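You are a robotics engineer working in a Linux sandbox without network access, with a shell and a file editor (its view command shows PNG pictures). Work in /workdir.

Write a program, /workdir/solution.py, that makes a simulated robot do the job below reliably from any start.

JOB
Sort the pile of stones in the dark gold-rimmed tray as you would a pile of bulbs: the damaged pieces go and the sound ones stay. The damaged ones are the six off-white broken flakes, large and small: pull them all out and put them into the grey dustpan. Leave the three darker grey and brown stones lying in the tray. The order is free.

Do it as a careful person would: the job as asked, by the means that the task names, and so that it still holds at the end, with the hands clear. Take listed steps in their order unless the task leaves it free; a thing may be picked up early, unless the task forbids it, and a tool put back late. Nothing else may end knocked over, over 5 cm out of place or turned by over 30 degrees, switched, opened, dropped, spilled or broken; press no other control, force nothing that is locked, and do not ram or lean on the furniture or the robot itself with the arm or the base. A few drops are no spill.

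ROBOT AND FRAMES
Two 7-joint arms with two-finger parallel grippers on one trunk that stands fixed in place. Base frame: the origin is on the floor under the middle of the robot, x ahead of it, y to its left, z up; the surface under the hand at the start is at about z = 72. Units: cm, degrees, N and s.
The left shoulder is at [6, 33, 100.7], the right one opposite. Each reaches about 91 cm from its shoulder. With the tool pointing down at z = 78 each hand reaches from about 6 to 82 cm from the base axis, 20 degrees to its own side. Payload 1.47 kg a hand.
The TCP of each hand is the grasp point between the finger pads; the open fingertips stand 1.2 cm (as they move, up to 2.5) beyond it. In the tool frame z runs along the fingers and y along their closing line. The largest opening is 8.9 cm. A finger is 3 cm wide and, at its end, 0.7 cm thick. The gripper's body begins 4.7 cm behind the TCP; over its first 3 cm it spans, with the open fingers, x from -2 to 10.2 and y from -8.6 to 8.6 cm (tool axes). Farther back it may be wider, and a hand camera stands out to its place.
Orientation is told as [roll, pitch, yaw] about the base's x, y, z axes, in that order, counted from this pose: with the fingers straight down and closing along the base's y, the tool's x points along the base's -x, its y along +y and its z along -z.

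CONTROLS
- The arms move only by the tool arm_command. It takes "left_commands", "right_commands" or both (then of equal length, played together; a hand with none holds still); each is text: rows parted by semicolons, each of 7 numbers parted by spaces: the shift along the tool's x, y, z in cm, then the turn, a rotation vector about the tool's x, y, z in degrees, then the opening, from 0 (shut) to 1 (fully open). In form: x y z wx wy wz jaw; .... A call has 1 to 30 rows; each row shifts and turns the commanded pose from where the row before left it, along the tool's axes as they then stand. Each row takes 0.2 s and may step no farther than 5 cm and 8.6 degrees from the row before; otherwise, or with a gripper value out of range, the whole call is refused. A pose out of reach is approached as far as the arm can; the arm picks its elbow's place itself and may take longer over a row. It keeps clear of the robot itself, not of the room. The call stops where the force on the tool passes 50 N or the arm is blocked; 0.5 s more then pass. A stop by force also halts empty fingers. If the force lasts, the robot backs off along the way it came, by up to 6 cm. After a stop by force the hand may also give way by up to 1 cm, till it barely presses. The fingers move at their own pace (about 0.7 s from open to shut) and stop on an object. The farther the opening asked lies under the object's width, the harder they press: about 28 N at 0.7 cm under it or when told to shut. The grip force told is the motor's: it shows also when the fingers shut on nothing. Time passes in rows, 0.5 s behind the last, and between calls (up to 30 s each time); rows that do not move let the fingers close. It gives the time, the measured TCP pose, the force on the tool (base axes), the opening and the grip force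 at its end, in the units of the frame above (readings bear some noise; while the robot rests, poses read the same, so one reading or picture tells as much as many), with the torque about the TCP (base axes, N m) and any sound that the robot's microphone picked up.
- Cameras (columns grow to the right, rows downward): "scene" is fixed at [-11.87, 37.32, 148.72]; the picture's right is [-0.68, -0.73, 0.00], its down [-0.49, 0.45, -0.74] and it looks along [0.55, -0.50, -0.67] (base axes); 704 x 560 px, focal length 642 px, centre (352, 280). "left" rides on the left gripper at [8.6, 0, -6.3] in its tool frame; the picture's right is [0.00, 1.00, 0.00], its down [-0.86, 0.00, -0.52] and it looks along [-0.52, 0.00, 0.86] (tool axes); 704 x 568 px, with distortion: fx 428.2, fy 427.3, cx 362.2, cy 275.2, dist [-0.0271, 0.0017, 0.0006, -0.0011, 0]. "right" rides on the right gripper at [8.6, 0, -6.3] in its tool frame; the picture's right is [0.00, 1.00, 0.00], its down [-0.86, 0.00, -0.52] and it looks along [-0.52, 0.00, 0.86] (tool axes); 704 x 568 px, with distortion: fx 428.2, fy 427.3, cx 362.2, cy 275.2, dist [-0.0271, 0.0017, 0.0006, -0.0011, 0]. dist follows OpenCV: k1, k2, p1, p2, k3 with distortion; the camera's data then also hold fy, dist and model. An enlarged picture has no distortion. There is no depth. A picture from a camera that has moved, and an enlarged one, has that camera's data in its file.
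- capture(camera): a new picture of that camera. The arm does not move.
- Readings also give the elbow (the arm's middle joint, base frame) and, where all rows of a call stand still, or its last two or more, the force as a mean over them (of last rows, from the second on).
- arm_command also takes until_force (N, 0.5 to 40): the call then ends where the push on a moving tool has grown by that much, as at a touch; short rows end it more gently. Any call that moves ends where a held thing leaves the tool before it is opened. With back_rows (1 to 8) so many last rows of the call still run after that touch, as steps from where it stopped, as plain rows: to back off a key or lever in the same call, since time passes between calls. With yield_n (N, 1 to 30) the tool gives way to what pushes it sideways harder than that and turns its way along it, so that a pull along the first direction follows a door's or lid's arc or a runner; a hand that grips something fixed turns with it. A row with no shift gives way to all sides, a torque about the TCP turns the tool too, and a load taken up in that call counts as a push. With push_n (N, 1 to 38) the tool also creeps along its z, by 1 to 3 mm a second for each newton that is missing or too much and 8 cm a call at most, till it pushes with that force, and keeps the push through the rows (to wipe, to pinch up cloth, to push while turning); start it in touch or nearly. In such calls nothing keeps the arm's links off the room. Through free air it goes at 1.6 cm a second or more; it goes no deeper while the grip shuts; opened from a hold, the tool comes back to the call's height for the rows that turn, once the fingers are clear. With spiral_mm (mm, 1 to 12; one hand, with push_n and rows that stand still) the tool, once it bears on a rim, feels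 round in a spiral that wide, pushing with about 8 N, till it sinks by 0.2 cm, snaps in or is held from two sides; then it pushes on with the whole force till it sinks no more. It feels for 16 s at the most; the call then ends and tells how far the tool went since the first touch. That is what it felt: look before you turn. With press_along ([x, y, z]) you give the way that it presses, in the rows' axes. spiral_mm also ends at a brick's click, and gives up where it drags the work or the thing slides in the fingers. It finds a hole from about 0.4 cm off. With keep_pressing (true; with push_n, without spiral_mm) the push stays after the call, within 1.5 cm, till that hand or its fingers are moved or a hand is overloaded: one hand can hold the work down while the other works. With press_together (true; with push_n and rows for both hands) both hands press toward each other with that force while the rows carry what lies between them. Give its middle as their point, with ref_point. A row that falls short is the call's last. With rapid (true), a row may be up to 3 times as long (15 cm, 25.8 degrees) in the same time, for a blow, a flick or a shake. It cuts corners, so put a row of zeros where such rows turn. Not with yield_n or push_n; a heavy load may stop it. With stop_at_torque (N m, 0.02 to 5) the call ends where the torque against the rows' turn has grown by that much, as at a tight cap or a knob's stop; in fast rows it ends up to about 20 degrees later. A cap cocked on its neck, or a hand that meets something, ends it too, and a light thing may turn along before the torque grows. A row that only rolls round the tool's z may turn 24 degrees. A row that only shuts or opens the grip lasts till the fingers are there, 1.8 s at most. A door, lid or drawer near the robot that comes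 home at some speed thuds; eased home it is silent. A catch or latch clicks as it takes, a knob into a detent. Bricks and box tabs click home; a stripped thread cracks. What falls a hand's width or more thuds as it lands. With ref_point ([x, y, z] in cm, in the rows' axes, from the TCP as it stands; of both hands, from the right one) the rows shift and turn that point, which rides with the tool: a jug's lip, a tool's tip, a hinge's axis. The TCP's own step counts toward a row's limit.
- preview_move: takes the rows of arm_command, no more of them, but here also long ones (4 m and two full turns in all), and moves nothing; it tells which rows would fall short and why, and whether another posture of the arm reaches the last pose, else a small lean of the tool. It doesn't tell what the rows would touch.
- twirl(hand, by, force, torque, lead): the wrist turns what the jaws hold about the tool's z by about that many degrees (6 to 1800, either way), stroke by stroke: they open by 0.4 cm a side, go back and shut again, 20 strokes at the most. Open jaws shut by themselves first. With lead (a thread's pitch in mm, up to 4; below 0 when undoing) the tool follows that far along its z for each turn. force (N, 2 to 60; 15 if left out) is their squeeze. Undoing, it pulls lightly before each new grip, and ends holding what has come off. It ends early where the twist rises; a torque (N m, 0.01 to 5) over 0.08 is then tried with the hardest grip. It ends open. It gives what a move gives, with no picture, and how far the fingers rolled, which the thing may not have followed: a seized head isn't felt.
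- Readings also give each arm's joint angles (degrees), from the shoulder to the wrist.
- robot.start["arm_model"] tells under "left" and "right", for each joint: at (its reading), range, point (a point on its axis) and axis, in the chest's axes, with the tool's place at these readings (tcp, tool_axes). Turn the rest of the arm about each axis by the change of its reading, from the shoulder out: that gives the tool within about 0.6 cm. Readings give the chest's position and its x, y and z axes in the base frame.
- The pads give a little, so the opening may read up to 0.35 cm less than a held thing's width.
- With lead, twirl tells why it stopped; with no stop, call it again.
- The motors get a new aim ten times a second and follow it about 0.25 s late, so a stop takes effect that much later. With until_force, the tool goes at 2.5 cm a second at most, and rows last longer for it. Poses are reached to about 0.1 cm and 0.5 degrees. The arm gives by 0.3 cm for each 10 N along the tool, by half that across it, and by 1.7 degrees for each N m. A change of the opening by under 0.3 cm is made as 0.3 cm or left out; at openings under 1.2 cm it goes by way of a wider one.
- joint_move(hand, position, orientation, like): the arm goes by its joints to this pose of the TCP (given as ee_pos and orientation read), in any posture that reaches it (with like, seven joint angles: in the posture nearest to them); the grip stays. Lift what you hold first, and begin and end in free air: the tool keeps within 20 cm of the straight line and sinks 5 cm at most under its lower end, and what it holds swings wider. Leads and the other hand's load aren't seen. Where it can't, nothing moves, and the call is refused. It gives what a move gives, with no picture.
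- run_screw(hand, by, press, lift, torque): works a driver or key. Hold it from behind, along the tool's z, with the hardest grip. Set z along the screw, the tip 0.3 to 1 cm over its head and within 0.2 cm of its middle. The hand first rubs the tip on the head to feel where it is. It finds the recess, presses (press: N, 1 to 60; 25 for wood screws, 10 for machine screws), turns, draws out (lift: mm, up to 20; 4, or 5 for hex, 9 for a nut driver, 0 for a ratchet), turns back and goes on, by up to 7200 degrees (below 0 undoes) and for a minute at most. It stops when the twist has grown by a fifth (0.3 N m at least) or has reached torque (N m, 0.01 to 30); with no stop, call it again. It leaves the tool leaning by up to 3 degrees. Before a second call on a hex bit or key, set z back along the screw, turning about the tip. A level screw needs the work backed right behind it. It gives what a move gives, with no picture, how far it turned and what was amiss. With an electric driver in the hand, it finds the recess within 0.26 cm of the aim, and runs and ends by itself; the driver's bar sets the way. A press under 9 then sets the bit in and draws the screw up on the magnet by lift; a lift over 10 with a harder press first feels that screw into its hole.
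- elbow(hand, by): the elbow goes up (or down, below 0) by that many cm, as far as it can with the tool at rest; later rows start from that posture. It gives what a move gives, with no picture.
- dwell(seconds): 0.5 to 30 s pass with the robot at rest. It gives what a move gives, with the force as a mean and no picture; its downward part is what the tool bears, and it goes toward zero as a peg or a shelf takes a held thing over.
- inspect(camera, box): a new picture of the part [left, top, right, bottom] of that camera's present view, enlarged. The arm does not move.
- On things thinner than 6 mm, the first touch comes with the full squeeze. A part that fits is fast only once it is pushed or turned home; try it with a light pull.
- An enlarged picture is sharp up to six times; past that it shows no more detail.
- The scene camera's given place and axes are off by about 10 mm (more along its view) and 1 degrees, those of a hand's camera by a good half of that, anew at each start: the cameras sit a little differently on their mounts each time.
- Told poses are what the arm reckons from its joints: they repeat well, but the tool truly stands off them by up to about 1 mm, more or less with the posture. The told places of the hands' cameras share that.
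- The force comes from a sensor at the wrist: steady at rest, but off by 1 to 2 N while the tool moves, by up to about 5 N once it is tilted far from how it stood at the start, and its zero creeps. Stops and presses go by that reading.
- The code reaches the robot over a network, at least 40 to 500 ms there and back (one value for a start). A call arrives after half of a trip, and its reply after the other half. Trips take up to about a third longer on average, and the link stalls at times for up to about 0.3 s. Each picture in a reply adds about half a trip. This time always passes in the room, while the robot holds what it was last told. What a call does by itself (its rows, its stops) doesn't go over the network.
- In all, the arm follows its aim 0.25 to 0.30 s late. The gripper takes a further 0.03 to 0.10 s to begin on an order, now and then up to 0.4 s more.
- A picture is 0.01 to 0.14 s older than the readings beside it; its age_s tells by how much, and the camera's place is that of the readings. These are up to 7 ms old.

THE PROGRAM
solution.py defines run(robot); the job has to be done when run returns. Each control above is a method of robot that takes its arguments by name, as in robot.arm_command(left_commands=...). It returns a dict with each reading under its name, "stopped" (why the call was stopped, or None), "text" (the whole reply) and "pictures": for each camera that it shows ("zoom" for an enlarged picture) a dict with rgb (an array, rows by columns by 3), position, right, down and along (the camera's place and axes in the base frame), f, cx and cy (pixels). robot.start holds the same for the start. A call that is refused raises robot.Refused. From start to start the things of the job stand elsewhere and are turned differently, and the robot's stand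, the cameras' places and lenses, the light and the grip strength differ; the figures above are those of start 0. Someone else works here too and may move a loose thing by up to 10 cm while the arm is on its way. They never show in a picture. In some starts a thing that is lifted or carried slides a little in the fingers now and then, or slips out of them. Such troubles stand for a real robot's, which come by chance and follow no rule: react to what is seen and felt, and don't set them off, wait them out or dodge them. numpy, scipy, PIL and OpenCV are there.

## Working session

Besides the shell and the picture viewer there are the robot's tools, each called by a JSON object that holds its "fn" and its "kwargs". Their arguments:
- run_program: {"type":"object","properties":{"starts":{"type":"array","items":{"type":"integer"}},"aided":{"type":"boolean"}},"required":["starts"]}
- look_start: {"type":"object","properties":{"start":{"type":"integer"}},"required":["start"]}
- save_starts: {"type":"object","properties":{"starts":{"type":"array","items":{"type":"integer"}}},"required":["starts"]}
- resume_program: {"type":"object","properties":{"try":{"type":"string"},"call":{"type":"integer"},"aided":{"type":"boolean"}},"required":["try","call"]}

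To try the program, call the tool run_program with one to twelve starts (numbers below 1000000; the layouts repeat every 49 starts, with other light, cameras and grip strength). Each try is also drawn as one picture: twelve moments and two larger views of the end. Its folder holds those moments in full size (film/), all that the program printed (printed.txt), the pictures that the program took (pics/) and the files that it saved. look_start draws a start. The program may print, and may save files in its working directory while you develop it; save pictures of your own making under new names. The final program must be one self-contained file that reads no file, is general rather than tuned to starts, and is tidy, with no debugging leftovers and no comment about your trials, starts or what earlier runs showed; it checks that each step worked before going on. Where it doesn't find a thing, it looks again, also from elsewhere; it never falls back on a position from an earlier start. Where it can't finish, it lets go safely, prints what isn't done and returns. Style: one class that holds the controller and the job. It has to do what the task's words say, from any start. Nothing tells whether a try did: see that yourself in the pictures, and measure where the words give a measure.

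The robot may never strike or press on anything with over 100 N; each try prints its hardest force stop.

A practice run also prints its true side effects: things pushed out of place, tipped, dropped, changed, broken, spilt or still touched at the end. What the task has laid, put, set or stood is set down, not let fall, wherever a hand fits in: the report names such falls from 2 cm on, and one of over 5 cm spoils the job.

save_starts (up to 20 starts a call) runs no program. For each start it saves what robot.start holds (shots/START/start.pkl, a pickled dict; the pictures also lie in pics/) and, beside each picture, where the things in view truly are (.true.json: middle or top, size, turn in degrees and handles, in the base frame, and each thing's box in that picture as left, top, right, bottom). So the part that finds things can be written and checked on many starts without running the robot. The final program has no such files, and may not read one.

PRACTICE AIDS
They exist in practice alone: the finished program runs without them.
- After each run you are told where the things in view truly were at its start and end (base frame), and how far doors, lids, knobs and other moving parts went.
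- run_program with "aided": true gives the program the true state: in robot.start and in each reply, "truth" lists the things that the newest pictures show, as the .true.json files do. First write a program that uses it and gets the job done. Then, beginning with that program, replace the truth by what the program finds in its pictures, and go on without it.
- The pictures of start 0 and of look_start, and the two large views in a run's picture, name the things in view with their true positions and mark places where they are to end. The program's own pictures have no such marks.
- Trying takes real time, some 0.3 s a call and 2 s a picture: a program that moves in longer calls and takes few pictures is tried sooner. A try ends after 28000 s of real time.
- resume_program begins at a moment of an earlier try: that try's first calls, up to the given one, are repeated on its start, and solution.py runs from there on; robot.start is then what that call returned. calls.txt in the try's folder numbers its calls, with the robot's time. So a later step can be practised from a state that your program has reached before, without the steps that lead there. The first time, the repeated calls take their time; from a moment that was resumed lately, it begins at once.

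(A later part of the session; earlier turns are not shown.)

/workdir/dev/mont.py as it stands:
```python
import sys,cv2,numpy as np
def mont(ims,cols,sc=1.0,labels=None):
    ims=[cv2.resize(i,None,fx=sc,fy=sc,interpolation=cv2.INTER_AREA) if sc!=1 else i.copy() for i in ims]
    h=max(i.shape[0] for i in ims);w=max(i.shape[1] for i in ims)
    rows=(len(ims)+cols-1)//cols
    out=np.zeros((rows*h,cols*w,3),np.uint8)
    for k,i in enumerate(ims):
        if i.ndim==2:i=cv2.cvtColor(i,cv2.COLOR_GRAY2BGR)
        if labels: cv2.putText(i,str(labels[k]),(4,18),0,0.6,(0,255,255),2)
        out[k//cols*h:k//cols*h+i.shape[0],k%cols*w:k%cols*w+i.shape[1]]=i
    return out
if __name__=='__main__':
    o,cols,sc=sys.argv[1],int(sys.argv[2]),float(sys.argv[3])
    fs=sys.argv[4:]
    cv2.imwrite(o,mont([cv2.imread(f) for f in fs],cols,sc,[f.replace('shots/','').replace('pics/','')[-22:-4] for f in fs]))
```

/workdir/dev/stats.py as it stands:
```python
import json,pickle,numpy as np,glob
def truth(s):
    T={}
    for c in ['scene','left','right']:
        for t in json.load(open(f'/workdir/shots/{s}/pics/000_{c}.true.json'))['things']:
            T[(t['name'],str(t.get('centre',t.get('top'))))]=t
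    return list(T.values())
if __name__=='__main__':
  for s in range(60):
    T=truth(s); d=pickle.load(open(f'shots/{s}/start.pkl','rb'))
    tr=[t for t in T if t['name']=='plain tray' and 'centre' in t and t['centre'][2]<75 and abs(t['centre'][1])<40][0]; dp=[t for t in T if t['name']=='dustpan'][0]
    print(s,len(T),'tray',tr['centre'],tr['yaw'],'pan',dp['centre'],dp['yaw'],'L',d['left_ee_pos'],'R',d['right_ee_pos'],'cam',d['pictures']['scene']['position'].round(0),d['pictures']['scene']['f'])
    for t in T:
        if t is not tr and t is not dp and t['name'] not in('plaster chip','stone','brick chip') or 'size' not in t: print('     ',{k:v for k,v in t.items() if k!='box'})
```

```bash
cd /workdir && cat shots/8/pics/*.true.json; echo; cat shots/17/pics/*scene.true.json;  python3 dev/mont.py dev/m.png 3 0.8 shots/{8,17}/pics/000_{scene,left,right}.png
```

```text
{"time_s": 0.0, "things": [{"name": "plaster chip", "centre": [54.1, 4.1, 74.3], "size": [4.5, 2.5, 1.2], "yaw": -99.0, "tilt": 24, "foot_top_z": [72.9, 75.8], "box": [-8, 109, 8, 130]}, {"name": "dustpan", "centre": [37.1, -32.3, 75.2], "size": [34.3, 24.5, 6.4], "yaw": 12.0, "tilt": 0, "foot_top_z": [72.0, 78.4], "handles": [[25.5, -34.8, 76.9]]}, {"name": "plaster chip", "centre": [53.1, 10.9, 75.2], "size": [6.0, 1.8, 1.0], "yaw": -90.0, "tilt": 4, "foot_top_z": [74.6, 75.7], "box": [12, 86, 96, 114]}, {"name": "plaster chip", "centre": [45.0, 7.4, 75.5], "size": [11.5, 4.0, 1.4], "yaw": -93.0, "tilt": 9, "foot_top_z": [74.1, 77.0], "box": [-5, -21, 30, 0]}, {"name": "plaster chip", "centre": [43.1, 17.2, 74.2], "size": [7.5, 6.2, 2.0], "yaw": 0.0, "tilt": 2, "foot_top_z": [73.1, 75.3], "box": [94, -24, 141, -5]}, {"name": "plaster chip", "centre": [36.1, 9.8, 73.7], "size": [7.5, 3.0, 1.2], "yaw":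 -90.0, "tilt": 0, "foot_top_z": [73.1, 74.3]}, {"name": "plaster chip", "centre": [40.4, 0.0, 74.0], "size": [4.0, 5.0, 1.6], "yaw": -30.0, "tilt": 5, "foot_top_z": [73.0, 75.1]}, {"name": "plain tray", "centre": [62.2, 63.7, 95.2], "size": [32.2, 32.2, 4.2], "yaw": 36.0, "tilt": 0, "foot_top_z": [93.0, 97.3], "box": [721, 513, 729, 554]}, {"name": "plain tray", "centre": [62.0, 63.5, 94.1], "size": [32.2, 32.2, 4.2], "yaw": -90.0, "tilt": 0, "foot_top_z": [91.9, 96.2], "box": [703, 443, 730, 548]}, {"name": "plain tray", "centre": [61.7, 63.3, 93.0], "size": [32.2, 32.2, 4.2], "yaw": 36.0, "tilt": 0, "foot_top_z": [90.8, 95.1], "box": [686, 382, 731, 522]}, {"name": "plain tray", "centre": [61.7, 63.0, 91.8], "size": [32.2, 32.2, 4.2], "yaw": 72.0, "tilt": 0, "foot_top_z": [89.7, 94.0], "box": [668, 327, 731, 494]}, {"name": "plain tray", "centre": [61.6, 63.1, 90.7], "size": [32.2, 32.2, 4.2], "yaw": 144.0, "tilt": 0, "foot_top_z": [88.6, 92.9], "box": [658, 287, 731, 467]}, {"name": "plain tray", "centre": [61.6, 62.9, 89.6], "size": [32.2, 32.2, 4.2], "yaw": 72.0, "tilt": 0, "foot_top_z": [87.5, 91.7], "box": [642, 246, 731, 451]}, {"name": "plain tray", "centre": [61.6, 62.9, 88.5], "size": [32.2, 32.2, 4.2], "yaw": -126.0, "tilt": 0, "foot_top_z": [86.4, 90.6], "box": [632, 212, 731, 428]}, {"name": "work stool", "centre": [88.2, 22.2, 89.7], "size": [27.4, 37.8, 35.4], "yaw": -62.0, "tilt": 0, "foot_top_z": [72.0, 107.4], "box": [-9, 279, 409, 576]}, {"name": "plain tray", "centre": [61.6, 63.0, 87.4], "size": [32.2, 32.2, 4.2], "yaw": -144.0, "tilt": 0, "foot_top_z": [85.3, 89.5], "box": [623, 185, 731, 419]}]}{"time_s": 0.0, "things": [{"name": "plaster chip", "centre": [54.1, 4.1, 74.3], "size": [4.5, 2.5, 1.2], "yaw": -99.0, "tilt": 24, "foot_top_z": [72.9, 75.8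], "box": [629, 235, 682, 264]}, {"name": "dustpan", "centre": [37.1, -32.3, 75.2], "size": [34.3, 24.5, 6.4], "yaw": 12.0, "tilt": 0, "foot_top_z": [72.0, 78.4], "handles": [[25.5, -34.8, 76.9]], "box": [-9, -25, 406, 255]}, {"name": "plaster chip", "centre": [53.1, 10.9, 75.2], "size": [6.0, 1.8, 1.0], "yaw": -90.0, "tilt": 4, "foot_top_z": [74.6, 75.7], "box": [704, 238, 731, 255]}, {"name": "plaster chip", "centre": [45.0, 7.4, 75.5], "size": [11.5, 4.0, 1.4], "yaw": -93.0, "tilt": 9, "foot_top_z": [74.1, 77.0], "box": [678, 116, 731, 165]}, {"name": "plaster chip", "centre": [43.1, 17.2, 74.2], "size": [7.5, 6.2, 2.0], "yaw": 0.0, "tilt": 2, "foot_top_z": [73.1, 75.3]}, {"name": "plaster chip", "centre": [36.1, 9.8, 73.7], "size": [7.5, 3.0, 1.2], "yaw": -90.0, "tilt": 0, "foot_top_z": [73.1, 74.3]}, {"name": "plaster chip", "centre": [40.4, 0.0, 74.0], "size": [4.0, 5.0, 1.6], "yaw": -30.0, "tilt": 5, "foot_top_z": [73.0, 75.1], "box": [636, 33, 700, 102]}, {"name": "plain tray", "centre": [62.2, 63.7, 95.2], "size": [32.2, 32.2, 4.2], "yaw": 36.0, "tilt": 0, "foot_top_z": [93.0, 97.3]}, {"name": "plain tray", "centre": [62.0, 63.5, 94.1], "size": [32.2, 32.2, 4.2], "yaw": -90.0, "tilt": 0, "foot_top_z": [91.9, 96.2]}, {"name": "plain tray", "centre": [61.7, 63.3, 93.0], "size": [32.2, 32.2, 4.2], "yaw": 36.0, "tilt": 0, "foot_top_z": [90.8, 95.1]}, {"name": "plain tray", "centre": [61.7, 63.0, 91.8], "size": [32.2, 32.2, 4.2], "yaw": 72.0, "tilt": 0, "foot_top_z": [89.7, 94.0]}, {"name": "plain tray", "centre": [61.6, 63.1, 90.7], "size": [32.2, 32.2, 4.2], "yaw": 144.0, "tilt": 0, "foot_top_z": [88.6, 92.9]}, {"name": "plain tray", "centre": [61.6, 62.9, 89.6], "size": [32.2, 32.2, 4.2], "yaw": 72.0, "tilt": 0, "foot_top_z": [87.5, 91.7]}, {"name": "plain tray",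 "centre": [61.6, 62.9, 88.5], "size": [32.2, 32.2, 4.2], "yaw": -126.0, "tilt": 0, "foot_top_z": [86.4, 90.6]}, {"name": "work stool", "centre": [88.2, 22.2, 89.7], "size": [27.4, 37.8, 35.4], "yaw": -62.0, "tilt": 0, "foot_top_z": [72.0, 107.4], "box": [587, 370, 731, 574]}, {"name": "plain tray", "centre": [61.6, 63.0, 87.4], "size": [32.2, 32.2, 4.2], "yaw": -144.0, "tilt": 0, "foot_top_z": [85.3, 89.5]}]}{"time_s": 0.0, "things": [{"name": "plaster chip", "centre": [54.1, 4.1, 74.3], "size": [4.5, 2.5, 1.2], "yaw": -99.0, "tilt": 24, "foot_top_z": [72.9, 75.8], "box": [387, 383, 415, 398]}, {"name": "dustpan", "centre": [37.1, -32.3, 75.2], "size": [34.3, 24.5, 6.4], "yaw": 12.0, "tilt": 0, "foot_top_z": [72.0, 78.4], "handles": [[25.5, -34.8, 76.9]], "box": [86, 258, 269, 464]}, {"name": "plaster chip", "centre": [53.1, 10.9, 75.2], "size": [6.0, 1.8, 1.0], "yaw": -90.0, "tilt": 4, "foot_top_z": [74.6, 75.7], "box": [422, 369, 457, 383]}, {"name": "plaster chip", "centre": [45.0, 7.4, 75.5], "size": [11.5, 4.0, 1.4], "yaw": -93.0, "tilt": 9, "foot_top_z": [74.1, 77.0], "box": [374, 326, 438, 343]}, {"name": "plaster chip", "centre": [43.1, 17.2, 74.2], "size": [7.5, 6.2, 2.0], "yaw": 0.0, "tilt": 2, "foot_top_z": [73.1, 75.3], "box": [440, 304, 475, 341]}, {"name": "plaster chip", "centre": [36.1, 9.8, 73.7], "size": [7.5, 3.0, 1.2], "yaw": -90.0, "tilt": 0, "foot_top_z": [73.1, 74.3], "box": [386, 288, 426, 304]}, {"name": "plaster chip", "centre": [40.4, 0.0, 74.0], "size": [4.0, 5.0, 1.6], "yaw": -30.0, "tilt": 5, "foot_top_z": [73.0, 75.1], "box": [346, 313, 373, 333]}, {"name": "plain tray", "centre": [62.2, 63.7, 95.2], "size": [32.2, 32.2, 4.2], "yaw": 36.0, "tilt": 0, "foot_top_z": [93.0, 97.3]}, {"name": "plain tray", "centre": [62.0, 63.5, 94.1], "size":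 [32.2, 32.2, 4.2], "yaw": -90.0, "tilt": 0, "foot_top_z": [91.9, 96.2]}, {"name": "plain tray", "centre": [61.7, 63.3, 93.0], "size": [32.2, 32.2, 4.2], "yaw": 36.0, "tilt": 0, "foot_top_z": [90.8, 95.1]}, {"name": "plain tray", "centre": [61.7, 63.0, 91.8], "size": [32.2, 32.2, 4.2], "yaw": 72.0, "tilt": 0, "foot_top_z": [89.7, 94.0]}, {"name": "plain tray", "centre": [61.6, 63.1, 90.7], "size": [32.2, 32.2, 4.2], "yaw": 144.0, "tilt": 0, "foot_top_z": [88.6, 92.9]}, {"name": "plain tray", "centre": [61.6, 62.9, 89.6], "size": [32.2, 32.2, 4.2], "yaw": 72.0, "tilt": 0, "foot_top_z": [87.5, 91.7], "box": [702, 262, 704, 291]}, {"name": "plain tray", "centre": [61.6, 62.9, 88.5], "size": [32.2, 32.2, 4.2], "yaw": -126.0, "tilt": 0, "foot_top_z": [86.4, 90.6], "box": [698, 259, 704, 308]}, {"name": "work stool", "centre": [88.2, 22.2, 89.7], "size": [27.4, 37.8, 35.4], "yaw": -62.0, "tilt": 0, "foot_top_z": [72.0, 107.4], "box": [452, 340, 648, 560]}, {"name": "plain tray", "centre": [61.6, 63.0, 87.4], "size": [32.2, 32.2, 4.2], "yaw": -144.0, "tilt": 0, "foot_top_z": [85.3, 89.5], "box": [695, 261, 704, 319]}]}
{"time_s": 0.0, "things": [{"name": "plaster chip", "centre": [54.1, 9.1, 74.3], "size": [4.5, 2.5, 1.2], "yaw": -99.0, "tilt": 24, "foot_top_z": [72.9, 75.8], "box": [492, 337, 525, 354]}, {"name": "dustpan", "centre": [47.5, -28.6, 75.2], "size": [34.3, 24.5, 6.4], "yaw": 31.0, "tilt": 0, "foot_top_z": [72.0, 78.4], "handles": [[37.4, -34.8, 76.9]], "box": [144, 275, 383, 496]}, {"name": "plaster chip", "centre": [53.1, 15.9, 75.2], "size": [6.0, 1.8, 1.0], "yaw": -90.0, "tilt": 4, "foot_top_z": [74.6, 75.7], "box": [531, 323, 570, 337]}, {"name": "plaster chip", "centre": [45.0, 12.4, 75.5], "size": [11.5, 4.0, 1.4], "yaw": -93.0, "tilt": 9, "foot_top_z": [74.1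, 77.0], "box": [472, 281, 543, 298]}, {"name": "plaster chip", "centre": [43.1, 22.2, 74.2], "size": [7.5, 6.2, 2.0], "yaw": 0.0, "tilt": 2, "foot_top_z": [73.1, 75.3], "box": [543, 261, 583, 298]}, {"name": "plaster chip", "centre": [36.1, 14.8, 73.7], "size": [7.5, 3.0, 1.2], "yaw": -90.0, "tilt": 0, "foot_top_z": [73.1, 74.3], "box": [479, 247, 523, 264]}, {"name": "plaster chip", "centre": [40.4, 5.0, 74.0], "size": [4.0, 5.0, 1.6], "yaw": -30.0, "tilt": 5, "foot_top_z": [73.0, 75.1], "box": [437, 271, 467, 291]}, {"name": "stone", "centre": [45.2, 14.9, 74.1], "size": [6.5, 4.0, 2.0], "yaw": 0.0, "tilt": 0, "foot_top_z": [73.1, 75.1], "box": [510, 279, 535, 312]}, {"name": "brick chip", "centre": [52.4, 13.9, 74.0], "size": [15.0, 5.0, 1.6], "yaw": -90.0, "tilt": 7, "foot_top_z": [72.8, 75.2], "box": [489, 317, 584, 349]}, {"name": "plain tray", "centre": [45.0, 13.0, 74.1], "size": [32.2, 32.2, 4.2], "yaw": -90.0, "tilt": 0, "foot_top_z": [72.0, 76.2], "box": [406, 217, 624, 374]}, {"name": "stone", "centre": [44.8, 10.5, 73.9], "size": [5.5, 2.5, 1.6], "yaw": 0.0, "tilt": 0, "foot_top_z": [73.1, 74.7], "box": [486, 297, 506, 314]}, {"name": "denim rag", "centre": [86.6, 21.1, 107.4], "corners": [[102.4, 18.6, 107.4], [92.2, 39.0, 107.5], [69.4, 25.3, 107.5], [83.3, 5.6, 106.8]], "top_z": 107.5, "own_corners": [[69.4, 25.3, 107.5], [83.3, 5.6, 106.8], [102.4, 18.6, 107.4], [92.2, 39.0, 107.5]], "lies_open": 1.0, "box": [665, 276, 704, 401]}, {"name": "work stool", "centre": [88.2, 27.2, 89.7], "size": [27.4, 37.8, 35.4], "yaw": -62.0, "tilt": 0, "foot_top_z": [72.0, 107.4], "box": [588, 317, 704, 535]}]}
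```

View /workdir/dev/m.png

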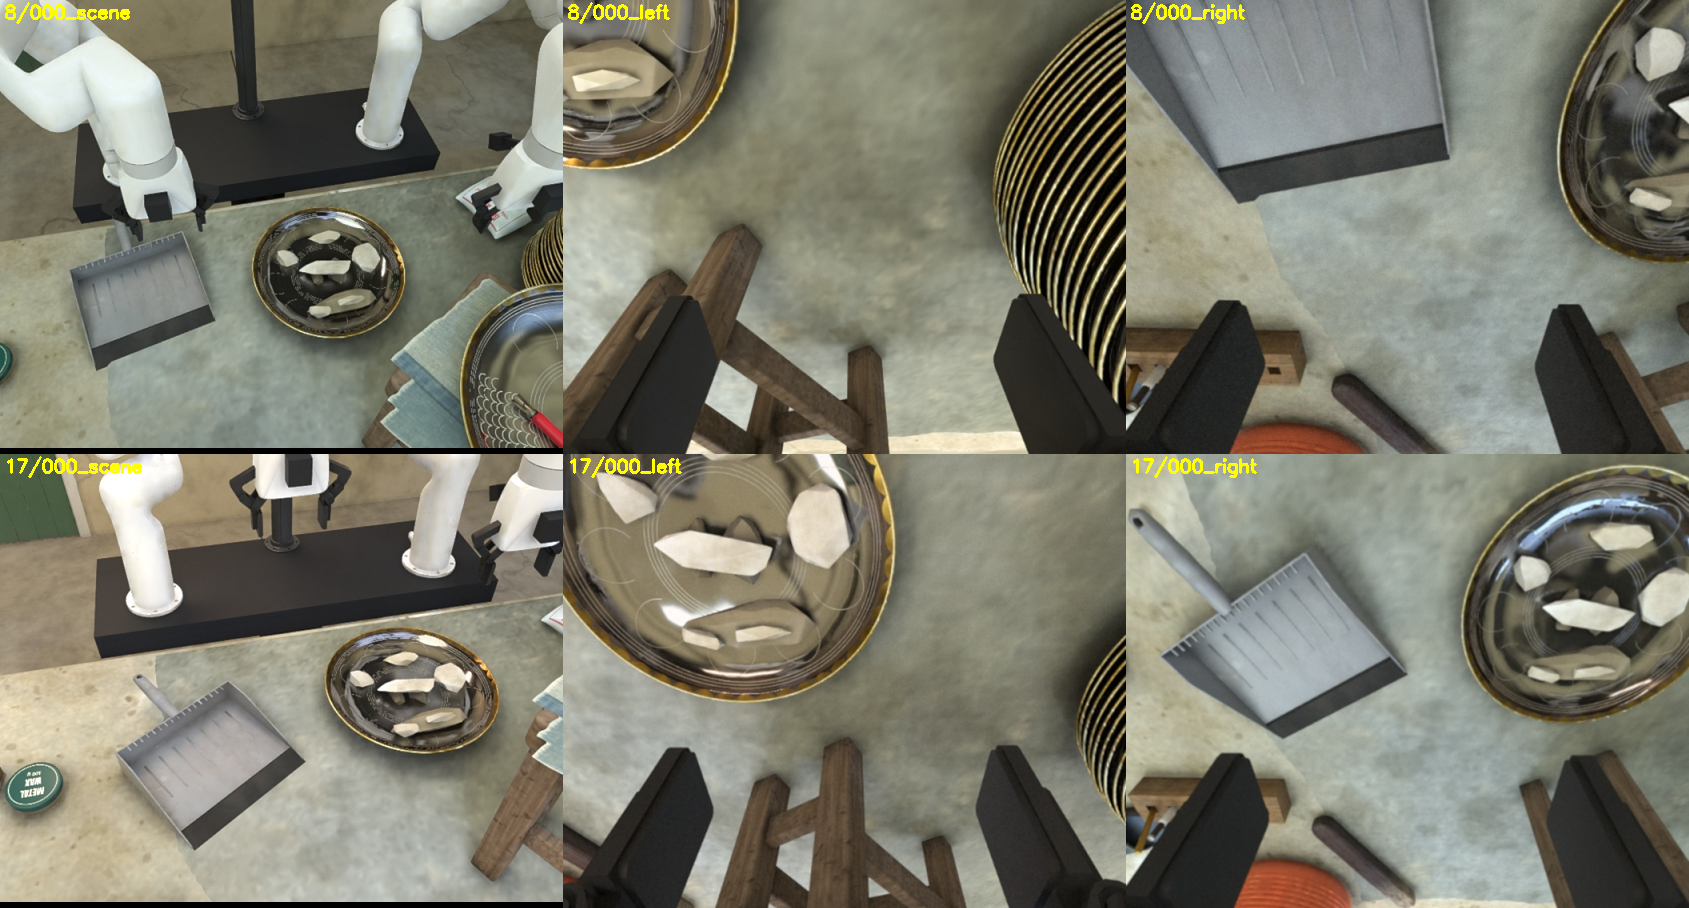

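```bash
cd /workdir && cat > dev/stats2.py <<'E'
from stats import *
from collections import defaultdict
D=defaultdict(list);O={}
for s in range(60):
    T=truth(s); d=pickle.load(open(f'../shots/{s}/start.pkl','rb'))
    tr=[t for t in T if t['name']=='plain tray' and 'centre' in t and t['centre'][2]<75 and abs(t['centre'][1])<40]
    dp=[t for t in T if t['name']=='dustpan'][0]
    print(s,len(T),'tray',[(t['centre'],t['yaw']) for t in tr],'pan',dp['centre'],dp['yaw'],'L',d['left_ee_pos'],d['left_orientation'],'R',d['right_ee_pos'],d['right_orientation'],'cam',d['pictures']['scene']['position'].round(0))
    if not tr: continue
    tr=tr[0]
    for t in T:
        if t['name'] in('plaster chip','stone','brick chip') and 'size' in t:
            D[(t['name'],tuple(t['size']))].append([s,t['centre'][0]-tr['centre'][0],t['centre'][1]-tr['centre'][1],t['centre'][2],t['yaw'],t['tilt']]+t['foot_top_z'])
        elif t is not tr and t is not dp: O[(t['name'],round(t['centre'][0]-tr['centre'][0]),round(t['centre'][1]-tr['centre'][1]))]=(t.get('size'),t.get('foot_top_z'),t.get('yaw'))
np.set_printoptions(suppress=True,precision=1,linewidth=200)
for k,v in D.items():
    v=np.array(v);print(k,len(v));print(' min',v.min(0)[1:]);print(' med',np.median(v,0)[1:]);print(' max',v.max(0)[1:])
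for k,v in O.items():print(k,v)
E
cd dev; python3 stats2.py
```

```text
0 11 tray [([45.0, 13.0, 74.1], -90.0)] pan [35.7, -27.9, 75.2] 96.0 L [37.68, 26.85, 110.43] [0.0, 0.1, 0.0] R [37.79, -10.43, 106.93] [0.0, -0.1, -0.1] cam [-12.  37. 149.]
1 11 tray [([45.0, 13.0, 74.1], -90.0)] pan [52.7, -19.4, 75.2] 7.0 L [39.89, 23.59, 109.46] [0.1, -0.1, -0.1] R [38.39, -7.75, 107.35] [0.0, 0.0, 0.0] cam [103. -50. 135.]
2 11 tray [([45.0, 8.0, 74.1], -90.0)] pan [49.5, -33.1, 75.2] -116.0 L [41.16, 21.13, 104.49] [0.0, 0.0, 0.0] R [43.23, -16.55, 107.09] [0.0, -0.1, -0.1] cam [ 89.  11. 166.]
3 11 tray [([45.0, 13.0, 74.1], -90.0)] pan [53.0, -26.2, 75.2] 15.0 L [37.95, 26.57, 106.7] [0.0, -0.1, 0.1] R [44.69, -11.93, 105.61] [0.0, 0.0, 0.0] cam [106. -27. 156.]
4 16 tray [([45.0, 13.0, 74.1], -90.0)] pan [35.7, -28.2, 75.2] 43.0 L [44.86, 33.38, 105.46] [0.0, -0.1, 0.0] R [38.25, -8.37, 109.56] [0.0, -0.1, -0.1] cam [ 77. -66. 151.]
5 11 tray [([50.0, 13.0, 74.1], -90.0)] pan [54.6, -25.3, 75.2] -43.0 L [38.58, 25.59, 108.42] [0.0, 0.0, 0.0] R [37.0, -12.75, 108.3] [0.0, 0.0, 0.0] cam [ 94.  34. 157.]
6 11 tray [([50.0, 8.0, 74.1], -90.0)] pan [58.5, -33.6, 75.2] 177.0 L [36.05, 15.33, 108.94] [0.0, 0.0, 0.0] R [43.8, -15.09, 106.63] [-0.1, -0.1, -0.1] cam [ 99. -62. 148.]
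7 11 tray [([50.0, 18.0, 74.1], -90.0)] pan [46.6, -22.1, 75.2] -88.0 L [38.89, 25.07, 108.33] [0.0, 0.0, -0.1] R [45.95, -5.45, 104.67] [0.0, 0.0, 0.0] cam [ 92. -17. 160.]
8 16 tray [] pan [37.1, -32.3, 75.2] 12.0 L [56.49, 32.69, 100.93] [0.0, -0.2, 0.0] R [46.18, -21.16, 99.71] [0.0, 0.1, -0.2] cam [ 95. -14. 161.]
9 11 tray [([50.0, 13.0, 74.1], -90.0)] pan [45.2, -26.4, 75.2] 60.0 L [41.41, 20.73, 109.38] [0.0, 0.0, 0.0] R [38.71, -5.83, 106.51] [0.0, -0.1, 0.1] cam [103. -35. 152.]
10 16 tray [([50.0, 13.0, 74.1], -90.0)] pan [52.7, -23.5, 75.2] 175.0 L [46.65, 34.03, 105.28] [0.0, 0.0, 0.1] R [38.68, -6.21, 107.43] [0.0, 0.0, 0.0] cam [ 80. -46. 162.]
11 11 tray [([50.0, 18.0, 74.1], -90.0)] pan [59.2, -29.0, 75.2] 177.0 L [39.7, 23.76, 108.72] [-0.1, -0.1, 0.0] R [38.34, -7.88, 109.25] [0.0, 0.0, 0.0] cam [ 78. -55. 164.]
12 11 tray [([45.0, 13.0, 74.1], -90.0)] pan [41.9, -27.8, 75.2] -132.0 L [40.84, 21.72, 108.98] [0.1, 0.0, 0.0] R [44.77, -11.66, 102.04] [0.0, 0.0, 0.0] cam [  6. -80. 141.]
13 11 tray [([45.0, 8.0, 74.1], -90.0)] pan [54.4, -32.3, 75.2] -62.0 L [39.83, 23.62, 109.7] [-0.1, -0.1, 0.0] R [43.41, -16.06, 103.62] [0.0, 0.0, 0.0] cam [ 71. -87. 147.]
14 11 tray [([45.0, 13.0, 74.1], -90.0)] pan [45.3, -31.0, 75.2] -164.0 L [38.89, 25.11, 106.02] [0.0, 0.0, 0.0] R [43.67, -15.43, 101.09] [0.0, -0.1, 0.1] cam [117. -23. 137.]
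15 11 tray [([45.0, 18.0, 74.1], -90.0)] pan [40.5, -17.7, 75.2] -19.0 L [37.37, 34.58, 109.67] [-0.2, 0.1, 0.1] R [45.65, -7.67, 100.29] [0.0, 0.0, 0.0] cam [ 78.  44. 156.]
16 11 tray [([45.0, 8.0, 74.1], -90.0)] pan [57.3, -34.8, 75.2] 174.0 L [41.42, 20.79, 101.64] [0.1, 0.0, 0.0] R [37.81, -10.27, 109.26] [0.0, 0.0, -0.1] cam [122. -39. 137.]
17 13 tray [([45.0, 13.0, 74.1], -90.0)] pan [47.5, -28.6, 75.2] 31.0 L [47.08, 25.01, 101.27] [0.0, 0.0, 0.0] R [38.26, -8.69, 108.9] [0.0, -0.1, -0.1] cam [110. -24. 151.]
18 11 tray [([45.0, 8.0, 74.1], -90.0)] pan [37.6, -32.7, 75.2] -90.0 L [36.84, 13.28, 107.86] [0.0, 0.0, 0.0] R [43.77, -15.12, 100.96] [0.1, 0.0, 0.0] cam [ 74. -62. 150.]
19 12 tray [([45.0, 8.0, 74.1], -90.0)] pan [46.6, -34.8, 75.2] -149.0 L [41.52, 20.41, 103.03] [0.0, 0.0, 0.0] R [43.64, -15.48, 102.91] [0.0, 0.0, 0.0] cam [107. -11. 155.]
20 11 tray [([45.0, 18.0, 74.1], -90.0)] pan [32.9, -20.0, 75.2] 79.0 L [38.09, 26.23, 108.3] [0.0, -0.2, 0.0] R [38.48, -7.44, 109.84] [0.1, -0.1, 0.0] cam [ 70. -60. 143.]
21 14 tray [([45.0, 18.0, 74.1], -90.0)] pan [44.2, -22.0, 75.2] -105.0 L [44.54, 32.24, 99.48] [0.0, 0.0, 0.0] R [38.89, -4.48, 108.34] [0.0, 0.0, 0.0] cam [ 93.  -5. 163.]
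22 11 tray [([50.0, 18.0, 74.1], -90.0)] pan [49.5, -23.1, 75.2] 77.0 L [37.64, 26.91, 109.6] [0.0, -0.1, 0.1] R [38.11, -8.9, 106.26] [0.0, 0.1, -0.1] cam [ 98. -59. 137.]
23 12 tray [([45.0, 8.0, 74.1], -90.0)] pan [54.3, -36.6, 75.2] 12.0 L [42.4, 18.54, 100.37] [0.0, 0.0, 0.0] R [42.82, -17.67, 101.73] [0.0, -0.1, 0.0] cam [145. -57. 159.]
24 11 tray [([45.0, 18.0, 74.1], -90.0)] pan [53.5, -29.0, 75.2] 5.0 L [41.04, 29.19, 107.12] [0.0, 0.0, 0.0] R [45.1, -10.36, 104.93] [0.0, 0.0, 0.0] cam [ 87.  43. 157.]
25 12 tray [([50.0, 13.0, 74.1], -90.0)] pan [47.5, -25.5, 75.2] -141.0 L [41.98, 31.73, 103.82] [-0.1, -0.1, 0.0] R [44.72, -12.01, 103.89] [0.0, 0.0, -0.1] cam [ 98. -14. 166.]
26 12 tray [([45.0, 8.0, 74.1], -90.0)] pan [52.3, -30.1, 75.2] -28.0 L [43.03, 17.05, 105.21] [0.0, 0.0, 0.0] R [37.84, -9.95, 110.41] [0.0, 0.0, 0.0] cam [112. -42. 147.]
27 11 tray [([50.0, 8.0, 74.1], -90.0)] pan [36.7, -45.4, 75.2] 95.0 L [41.66, 20.23, 105.54] [0.0, 0.0, 0.0] R [42.98, -17.2, 105.63] [0.0, -0.1, -0.1] cam [112. -19. 141.]
28 11 tray [([45.0, 8.0, 74.1], -90.0)] pan [51.3, -30.9, 75.2] -150.0 L [39.63, 23.87, 106.81] [0.0, -0.1, -0.1] R [44.07, -14.03, 103.02] [0.0, 0.0, 0.0] cam [ 64.  62. 140.]
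29 11 tray [([50.0, 13.0, 74.1], -90.0)] pan [49.1, -25.0, 75.2] -82.0 L [37.77, 26.71, 110.34] [0.1, -0.1, 0.0] R [37.46, -11.56, 106.65] [-0.2, 0.0, -0.2] cam [ 87.  42. 148.]
30 11 tray [([45.0, 18.0, 74.1], -90.0)] pan [34.7, -22.5, 75.2] -92.0 L [36.14, 28.89, 110.47] [0.0, 0.0, 0.0] R [45.95, -5.1, 102.38] [0.0, 0.1, 0.1] cam [ 80.  49. 137.]
31 11 tray [([50.0, 8.0, 74.1], -90.0)] pan [43.5, -36.3, 75.2] -88.0 L [42.55, 18.21, 106.07] [0.0, 0.0, 0.0] R [45.03, -20.21, 100.22] [0.0, -0.1, -0.1] cam [ 97. -35. 155.]
32 16 tray [([45.0, 13.0, 74.1], -90.0)] pan [50.9, -26.2, 75.2] -43.0 L [49.7, 35.47, 101.58] [0.0, 0.0, -0.2] R [38.54, -7.22, 106.42] [0.0, -0.1, -0.1] cam [ 98. -20. 169.]
33 11 tray [([50.0, 13.0, 74.1], -90.0)] pan [60.6, -28.1, 75.2] 3.0 L [39.87, 23.54, 108.78] [0.0, 0.0, 0.0] R [37.0, -12.8, 108.53] [-0.1, 0.0, 0.0] cam [111.  -9. 158.]
34 11 tray [([45.0, 8.0, 74.1], -90.0)] pan [48.3, -25.1, 75.2] -169.0 L [39.09, 24.74, 106.68] [0.0, 0.0, -0.1] R [42.23, -18.98, 108.04] [0.0, 0.1, -0.1] cam [ 91. -28. 162.]
35 11 tray [([50.0, 18.0, 74.1], -90.0)] pan [62.9, -21.0, 75.2] 78.0 L [38.8, 25.25, 110.5] [-0.1, 0.1, 0.1] R [44.95, -11.13, 100.69] [0.0, 0.0, 0.0] cam [ 86. -49. 163.]
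36 16 tray [([45.0, 8.0, 74.1], -90.0)] pan [48.3, -30.8, 75.2] 149.0 L [47.93, 28.35, 102.2] [0.1, -0.2, 0.0] R [36.27, -14.8, 108.54] [0.0, 0.0, 0.0] cam [110. -58. 137.]
37 11 tray [([50.0, 18.0, 74.1], -90.0)] pan [47.8, -22.4, 75.2] 104.0 L [44.25, 29.92, 101.03] [0.0, 0.0, 0.0] R [45.89, -6.07, 104.17] [0.0, -0.1, 0.0] cam [ 97.  -2. 161.]
38 12 tray [([45.0, 13.0, 74.1], -90.0)] pan [40.4, -25.8, 75.2] -125.0 L [42.41, 28.43, 104.6] [0.0, 0.0, 0.0] R [45.73, -7.1, 99.5] [0.0, 0.1, -0.2] cam [138. -16. 166.]
39 16 tray [] pan [39.6, -23.7, 75.2] 107.0 L [46.42, 45.89, 104.14] [0.0, 0.0, -0.1] R [38.55, -7.17, 105.42] [0.0, 0.0, 0.0] cam [118.  -7. 139.]
40 11 tray [([45.0, 13.0, 74.1], -90.0)] pan [49.6, -24.7, 75.2] 13.0 L [38.75, 25.37, 106.8] [0.1, -0.1, 0.1] R [45.92, -6.06, 102.04] [0.0, 0.0, -0.1] cam [102. -21. 156.]
41 16 tray [([45.0, 18.0, 74.1], -90.0)] pan [49.9, -23.8, 75.2] -96.0 L [55.6, 36.37, 104.85] [0.1, -0.1, -0.2] R [46.18, -2.94, 102.62] [0.0, 0.0, 0.0] cam [-16.  33. 156.]
42 16 tray [] pan [47.3, -14.2, 75.2] -177.0 L [46.37, 44.32, 101.3] [0.1, -0.2, -0.2] R [46.19, -2.85, 107.04] [0.0, -0.1, -0.1] cam [102. -41. 135.]
43 16 tray [] pan [50.7, -18.4, 75.2] 0.0 L [48.24, 40.98, 108.52] [0.0, 0.0, 0.0] R [51.59, -8.06, 110.02] [0.0, 0.0, 0.0] cam [ 97.  27. 160.]
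44 11 tray [([45.0, 8.0, 74.1], -90.0)] pan [50.2, -27.2, 75.2] -19.0 L [39.09, 24.77, 108.15] [0.1, 0.0, -0.2] R [37.7, -10.32, 107.22] [0.1, 0.1, 0.0] cam [ 74.  36. 163.]
45 16 tray [([45.0, 13.0, 74.1], -90.0)] pan [43.6, -27.1, 75.2] 133.0 L [46.9, 33.11, 100.4] [0.0, 0.0, 0.0] R [44.12, -13.98, 101.92] [0.0, 0.0, -0.1] cam [ -8.  45. 153.]
46 11 tray [([50.0, 8.0, 74.1], -90.0)] pan [48.3, -31.0, 75.2] 49.0 L [40.04, 23.19, 107.12] [0.0, 0.0, 0.0] R [42.37, -18.63, 105.28] [0.0, 0.0, -0.1] cam [102.   9. 158.]
47 12 tray [([50.0, 13.0, 74.1], -90.0)] pan [59.9, -31.4, 75.2] -87.0 L [41.66, 28.86, 102.45] [0.1, 0.1, 0.0] R [43.46, -15.93, 101.51] [0.0, 0.0, 0.0] cam [113. -25. 156.]
48 13 tray [([45.0, 13.0, 74.1], -90.0)] pan [40.7, -24.7, 75.2] -154.0 L [43.76, 23.53, 100.51] [0.0, 0.0, 0.0] R [38.09, -8.8, 105.81] [0.0, 0.1, 0.0] cam [115.  19. 183.]
49 16 tray [([45.0, 13.0, 74.1], -90.0)] pan [35.7, -27.9, 75.2] 96.0 L [44.61, 33.6, 104.04] [0.0, 0.0, 0.1] R [38.29, -8.14, 108.77] [0.3, 0.1, -0.3] cam [ 78.  28. 161.]
50 16 tray [([45.0, 13.0, 74.1], -90.0)] pan [52.7, -19.4, 75.2] 7.0 L [47.28, 30.53, 102.77] [0.0, 0.0, 0.0] R [44.02, -14.18, 106.34] [0.1, 0.1, 0.0] cam [118. -20. 137.]
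51 12 tray [([45.0, 8.0, 74.1], -90.0)] pan [49.5, -33.1, 75.2] -116.0 L [41.75, 19.81, 105.39] [0.0, -0.1, -0.2] R [42.31, -18.77, 104.45] [0.0, -0.1, -0.1] cam [ 99. -17. 163.]
52 16 tray [([45.0, 13.0, 74.1], -90.0)] pan [53.0, -26.2, 75.2] 15.0 L [42.65, 31.65, 100.22] [0.0, 0.0, 0.0] R [38.52, -7.1, 110.43] [0.0, 0.0, 0.0] cam [106.  47. 191.]
53 13 tray [([45.0, 13.0, 74.1], -90.0)] pan [35.7, -28.2, 75.2] 43.0 L [44.55, 28.37, 104.29] [0.0, 0.0, 0.0] R [45.72, -7.27, 102.68] [0.0, -0.1, -0.1] cam [ 85.  10. 164.]
54 11 tray [([50.0, 13.0, 74.1], -90.0)] pan [54.6, -25.3, 75.2] -43.0 L [35.16, 17.31, 110.44] [0.0, 0.0, 0.0] R [37.54, -11.09, 107.63] [0.0, 0.0, 0.1] cam [ 90.  40. 155.]
55 11 tray [([50.0, 8.0, 74.1], -90.0)] pan [58.5, -33.6, 75.2] 177.0 L [43.31, 16.44, 102.87] [0.0, -0.1, -0.1] R [41.85, -19.92, 105.32] [0.1, -0.1, -0.1] cam [113. -15. 154.]
56 11 tray [([50.0, 18.0, 74.1], -90.0)] pan [46.6, -22.1, 75.2] -88.0 L [36.7, 32.95, 109.07] [0.0, 0.0, 0.0] R [53.94, -7.53, 104.73] [0.0, 0.0, 0.0] cam [ 95.  30. 151.]
57 12 tray [([45.0, 8.0, 74.1], -90.0)] pan [37.1, -32.3, 75.2] 12.0 L [41.78, 19.95, 101.45] [0.0, -0.1, -0.1] R [43.85, -14.81, 103.73] [0.1, 0.0, 0.0] cam [ 98.  -9. 152.]
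58 12 tray [([50.0, 13.0, 74.1], -90.0)] pan [45.2, -26.4, 75.2] 60.0 L [46.0, 29.09, 103.64] [0.0, 0.0, 0.0] R [38.52, -7.2, 110.5] [0.0, -0.1, -0.1] cam [ 88. -72. 138.]
59 11 tray [([50.0, 13.0, 74.1], -90.0)] pan [52.7, -23.5, 75.2] 175.0 L [40.42, 22.48, 103.96] [0.0, 0.2, 0.0] R [38.06, -9.2, 108.67] [0.0, 0.0, 0.0] cam [105. -23. 153.]
('plaster chip', (4.5, 2.5, 1.2)) 56
 min [  9.1  -3.9  74.3 -99.   24.   72.9  75.8]
 med [  9.1  -3.9  74.3 -99.   24.   72.9  75.8]
 max [  9.1  -3.9  74.3 -99.   24.   72.9  75.8]
('plaster chip', (6.0, 1.8, 1.0)) 56
 min [  8.1   2.9  75.2 -90.    4.   74.6  75.7]
 med [  8.1   2.9  75.2 -90.    4.   74.6  75.7]
 max [  8.1   2.9  75.2 -90.    4.   74.6  75.7]
('plaster chip', (11.5, 4.0, 1.4)) 56
 min [  0.   -0.6  75.5 -93.    9.   74.1  77. ]
 med [  0.   -0.6  75.5 -93.    9.   74.1  77. ]
 max [  0.   -0.6  75.5 -93.    9.   74.1  77. ]
('plaster chip', (7.5, 6.2, 2.0)) 56
 min [-1.9  9.2 74.2  0.   2.  73.1 75.3]
 med [-1.9  9.2 74.2  0.   2.  73.1 75.3]
 max [-1.9  9.2 74.2  0.   2.  73.1 75.3]
('plaster chip', (7.5, 3.0, 1.2)) 56
 min [ -8.9   1.8  73.7 -90.    0.   73.1  74.3]
 med [ -8.9   1.8  73.7 -90.    0.   73.1  74.3]
 max [ -8.9   1.8  73.7 -90.    0.   73.1  74.3]
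('plaster chip', (4.0, 5.0, 1.6)) 56
 min [ -4.6  -8.   74.  -30.    5.   73.   75.1]
 med [ -4.6  -8.   74.  -30.    5.   73.   75.1]
 max [ -4.6  -7.9  74.  -30.    5.   73.   75.1]
('stone', (6.5, 4.0, 2.0)) 56
 min [ 0.2  1.9 74.1  0.   0.  73.1 75.1]
 med [ 0.2  1.9 74.1  0.   0.  73.1 75.1]
 max [ 0.2  2.  74.1  0.   0.  73.1 75.1]
('stone', (5.5, 2.5, 1.6)) 55
 min [-0.2 -2.5 73.9  0.   0.  73.1 74.7]
 med [-0.2 -2.5 73.9  0.   0.  73.1 74.7]
 max [-0.2 -2.5 73.9  0.   0.  73.1 74.7]
('brick chip', (15.0, 5.0, 1.6)) 56
 min [  7.4   0.9  74.  -90.    7.   72.8  75.2]
 med [  7.4   0.9  74.  -90.    7.   72.8  75.2]
 max [  7.4   0.9  74.  -90.    7.   72.8  75.2]
('plain tray', 17, 56) ([32.2, 32.2, 4.2], [91.9, 96.2], -90.0)
('plain tray', 17, 55) ([32.2, 32.2, 4.2], [86.4, 90.6], -126.0)
('plain tray', 18, 56) ([32.2, 32.2, 4.2], [94.2, 98.5], -72.0)
('denim rag', 42, 8) (None, None, None)
('work stool', 43, 14) ([27.4, 37.8, 35.4], [72.0, 107.4], -62.0)
('knotted plastic bag', -12, 52) (None, None, None)
('half engraved tray', 44, 15) ([32.2, 32.2, 4.2], [107.5, 111.7], -90.0)
('plain tray', 16, 55) ([32.2, 32.2, 4.2], [88.6, 92.9], 144.0)
```

```bash
cd /workdir && cat > dev/base.py <<'E'
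import numpy as np, pickle, time
from scipy.spatial.transform import Rotation as Rot
R0=np.diag([-1.,1,-1])
def ori(roll,pitch,yaw): return Rot.from_euler('xyz',[roll,pitch,yaw],degrees=True).as_matrix()@R0
class B:
    def __init__(s,robot):
        s.r=robot; s.st=robot.start; s.jaw={'left':1.,'right':1.}; s.log=[]
    def pose(s,h): return np.array(s.st[h+'_ee_pos']),ori(*s.st[h+'_orientation'])
    def rows(s,h,p,R,jaw,step=4.5):
        p0,Rr=s.pose(h); p=np.array(p,float)
        rv=Rot.from_matrix(Rr.T@R).as_rotvec()
        n=int(max(1,np.ceil(np.linalg.norm(p-p0)/step),np.ceil(np.degrees(np.linalg.norm(rv))/8)))
        out=[]
        for i in range(n):
            d=Rr.T@(p-p0)/n
            out.append(' '.join('%.4f'%v for v in [*d,*np.degrees(rv/n),jaw]))
            Rr=Rr@Rot.from_rotvec(rv/n).as_matrix()
        return out
    def go(s,h,p,R=None,jaw=None,step=4.5,**kw):
        if R is None:R=s.pose(h)[1]
        if jaw is not None:s.jaw[h]=jaw
        rows=s.rows(h,p,R,s.jaw[h],step)
        for i in range(0,len(rows),30):
            t=time.time()
            s.st=s.r.arm_command(**{h+'_commands':';'.join(rows[i:i+30])},**kw)
            st=s.st
            print('go',np.round(p,2),'->',st[h+'_ee_pos'],st[h+'_orientation'],'F',st[h+'_contact_force'],'gap',st[h+'_finger_gap'],st[h+'_grasp_force'],'q',st[h+'_joint angles'],'t',st['time_s'],st['stopped'],list(st.get('pictures',{})),'%.1fs'%(time.time()-t))
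            if st['stopped']:break
        return s.st
    def cap(s,c,tag=''):
        t=time.time();r=s.r.capture(camera=c); s.log.append((tag,c,r,{k:v for k,v in s.st.items() if k!='pictures'})); print('cap',tag,'%.1fs'%(time.time()-t)); return r
    def save(s,name='log.pkl'): pickle.dump((s.r.start,s.log),open(name,'wb'))
E
cat dev/base.py > solution.py; cat >> solution.py <<'E'
def run(robot):
    b=B(robot);h='right'
    T=robot.start['truth']; print(T)
    T=T['things'] if isinstance(T,dict) else T
    tr=np.array([t for t in T if t['name']=='plain tray'][0]['centre'])
    b.go(h,[45,-5,100],ori(0,0,0)); print(b.st['text']); print(b.st.keys())
    b.go('left',[30,45,112],ori(0,0,0))
    for yaw in (0,45,90,-45):
        R=ori(0,0,yaw)
        p=np.array([tr[0],tr[1],96.])+R[:,0]*6
        b.go(h,p,R); r=b.cap(h,'tray')
    print(r['text'],r.keys())
    for yaw in (0,60):
        R=ori(0,31,yaw)
        cam=np.array([tr[0],tr[1],106.]); p=cam-R@np.array([8.6,0,-6.3])
        b.go(h,p,R); r=b.cap(h,'tray')
    r=robot.inspect(camera='right',box=[250,180,470,360]); b.log.append(('zoom','zoom',r,None)); print({k:v for k,v in r['pictures']['zoom'].items() if k!='rgb'})
    b.go(h,[60,-8,85],ori(0,0,0))
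    for j in (1,.85,.7,.55,.4,.25,.12,0):
        b.go(h,[60,-8,75.5],ori(0,0,0),jaw=j)
        b.go(h,[60,-8,75.5],ori(0,0,0),jaw=j)
        if j in(1,.55,.25,0): b.cap(h,'jaw%s'%j)
        b.go(h,[60,-8,72.5],ori(0,0,0),step=.15,until_force=3)
        print(b.st['text'] if j==1 else '')
        print('  dwell',robot.dwell(seconds=.5)['right_contact_force'])
        b.go(h,[60,-8,75.5],ori(0,0,0))
    b.go(h,[60,-8,90],ori(0,0,0))
    b.cap('scene')
    b.save()
E
```

```text
(no output)
```

{"fn": "run_program", "kwargs": {"starts": [0], "aided": true}}

```text
start 0: the program ran to its end; ended at 86 s after 62 calls; force stops 0; side effects: none; picture: runs/004_start0/film.png
truly, at the start (base frame, cm): plaster chip middle [54.1, 9.1, 74.3], turned -99.0 degrees; dustpan middle [35.7, -27.9, 75.2], turned 96.0 degrees; plaster chip middle [53.1, 15.9, 75.2], turned -90.0 degrees; plaster chip middle [45.0, 12.4, 75.5], turned -93.0 degrees; plaster chip middle [43.1, 22.2, 74.2], turned 0.0 degrees; plaster chip middle [36.1, 14.8, 73.7], turned -90.0 degrees; plaster chip middle [40.4, 5.0, 74.0], turned -30.0 degrees; stone middle [45.2, 14.9, 74.1], turned 0.0 degrees; stone middle [44.8, 10.5, 73.9], turned 0.0 degrees; plain tray middle [45.0, 13.0, 74.1], turned -90.0 degrees; brick chip middle [52.4, 13.9, 74.0], turned -90.0 degrees
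truly, at the end (base frame, cm): plaster chip middle [54.1, 9.1, 74.3], turned -99.0 degrees; dustpan middle [35.7, -27.9, 75.2], turned 96.0 degrees; plaster chip middle [53.1, 15.9, 75.2], turned -90.0 degrees; plaster chip middle [45.0, 12.4, 75.5], turned -93.0 degrees; plaster chip middle [43.1, 22.2, 74.2], turned 0.0 degrees; plaster chip middle [36.1, 14.8, 73.7], turned -90.0 degrees; plaster chip middle [40.4, 5.0, 74.0], turned -30.0 degrees; stone middle [44.8, 10.5, 73.9], turned 0.0 degrees; brick chip middle [52.4, 13.9, 74.0], turned -90.0 degrees; plain tray middle [45.0, 13.0, 74.1], turned -90.0 degrees; stone middle [45.2, 14.9, 74.1], turned 0.0 degrees; blue ring punch middle [81.0, -39.0, 77.6], turned -90.0 degrees; knotted plastic bag middle [33.4, 64.5, 74.0]; yellow dot punch middle [81.3, -43.3, 77.6], turned -90.0 degrees; denim rag middle [86.6, 21.1, 107.4], its own corners [[69.4, 25.3, 107.5], [83.3, 5.6, 106.8], [102.4, 18.6, 107.4], [92.2, 39.0, 107.5]], 100% lying open; plain tray middle [62.2, 68.7, 95.2], turned 36.0 degrees
5] [0.0, 0.1, 0.0] F [-0.1, -0.1, -0.1] gap 2.18 0.0 q [-27.6, 92.5, 91.5, 91.1, -92.4, 91.6, -116.7] t 65.3 None [] 0.8s
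cap jaw0.25 1.3s
go [60.  -8.  72.5] -> [60.0, -7.99, 74.58] [0.0, 0.0, 0.0] F [0.2, -0.1, 0.7] gap 2.18 0.0 q [-27.7, 92.9, 90.5, 91.1, -92.8, 90.6, -116.6] t 68.0 stopped in row 8 (right hand): the force on the tool changed by as much as was asked; the commanded pose now lies on the row's line, as far along as the tool got [] 1.7s

  dwell [-0.1, -0.1, 0.3]
go [60.  -8.  75.5] -> [59.95, -7.99, 75.43] [0.0, 0.0, 0.1] F [-0.2, -0.2, -0.1] gap 2.18 0.0 q [-27.7, 92.1, 91.0, 91.2, -92.0, 91.1, -116.6] t 70.1 None [] 1.5s
go [60.  -8.  75.5] -> [60.03, -7.99, 75.56] [-0.4, -0.3, 0.0] F [0.1, -0.1, -0.1] gap 1.09 0.0 q [-27.6, 91.7, 90.9, 91.3, -92.1, 91.1, -116.4] t 71.5 None [] 1.2s
go [60.  -8.  75.5] -> [60.0, -8.0, 75.46] [0.0, 0.1, 0.0] F [-0.1, -0.1, -0.1] gap 1.09 0.0 q [-27.7, 91.9, 90.9, 91.1, -91.9, 91.0, -116.6] t 72.5 None [] 0.8s
go [60.  -8.  72.5] -> [59.97, -7.98, 74.54] [0.0, 0.0, 0.0] F [0.1, -0.2, 0.4] gap 1.09 0.1 q [-27.7, 92.3, 90.0, 91.1, -92.3, 90.1, -116.6] t 74.9 stopped in row 9 (right hand): the force on the tool changed by as much as was asked; the commanded pose now lies on the row's line, as far along as the tool got [] 2.0s

  dwell [0.0, 0.0, 0.0]
go [60.  -8.  75.5] -> [59.95, -8.0, 75.45] [0.0, 0.1, 0.1] F [0.1, 0.0, -0.2] gap 1.09 0.0 q [-27.7, 91.4, 90.5, 91.2, -91.4, 90.6, -116.5] t 77.0 None [] 0.8s
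go [60.  -8.  75.5] -> [60.03, -8.06, 75.56] [0.3, -0.3, 0.1] F [0.1, -0.1, -0.2] gap 0.0 22.6 q [-28.2, 91.4, 90.6, 91.7, -91.5, 90.2, -116.5] t 78.5 None [] 1.3s
go [60.  -8.  75.5] -> [60.03, -7.92, 75.47] [-0.1, 0.1, -0.4] F [0.1, -0.2, -0.2] gap 0.0 23.0 q [-27.5, 91.3, 90.4, 90.9, -91.3, 90.5, -116.1] t 79.4 None [] 0.9s
cap jaw0 1.2s
go [60.  -8.  72.5] -> [60.02, -7.9, 74.49] [0.0, 0.0, 0.1] F [0.1, 0.0, 0.4] gap 0.0 22.2 q [-27.5, 91.8, 89.4, 90.9, -91.7, 89.5, -116.6] t 82.2 stopped in row 9 (right hand): the force on the tool changed by as much as was asked; the commanded pose now lies on the row's line, as far along as the tool got [] 2.2s

  dwell [0.0, -0.3, -0.1]
go [60.  -8.  75.5] -> [59.97, -8.09, 75.43] [0.0, 0.0, 0.1] F [0.2, 0.0, -0.4] gap 0.0 22.5 q [-27.9, 90.8, 89.9, 91.3, -90.8, 90.0, -116.6] t 84.3 None [] 1.0s
go [60 -8 90] -> [60.04, -7.95, 90.07] [0.0, 0.0, -0.1] F [-0.2, -0.1, -0.3] gap 0.0 22.6 q [-25.2, 80.1, 100.8, 85.5, -80.7, 101.5, -117.8] t 85.9 None [] 1.6s
cap  1.4s
```

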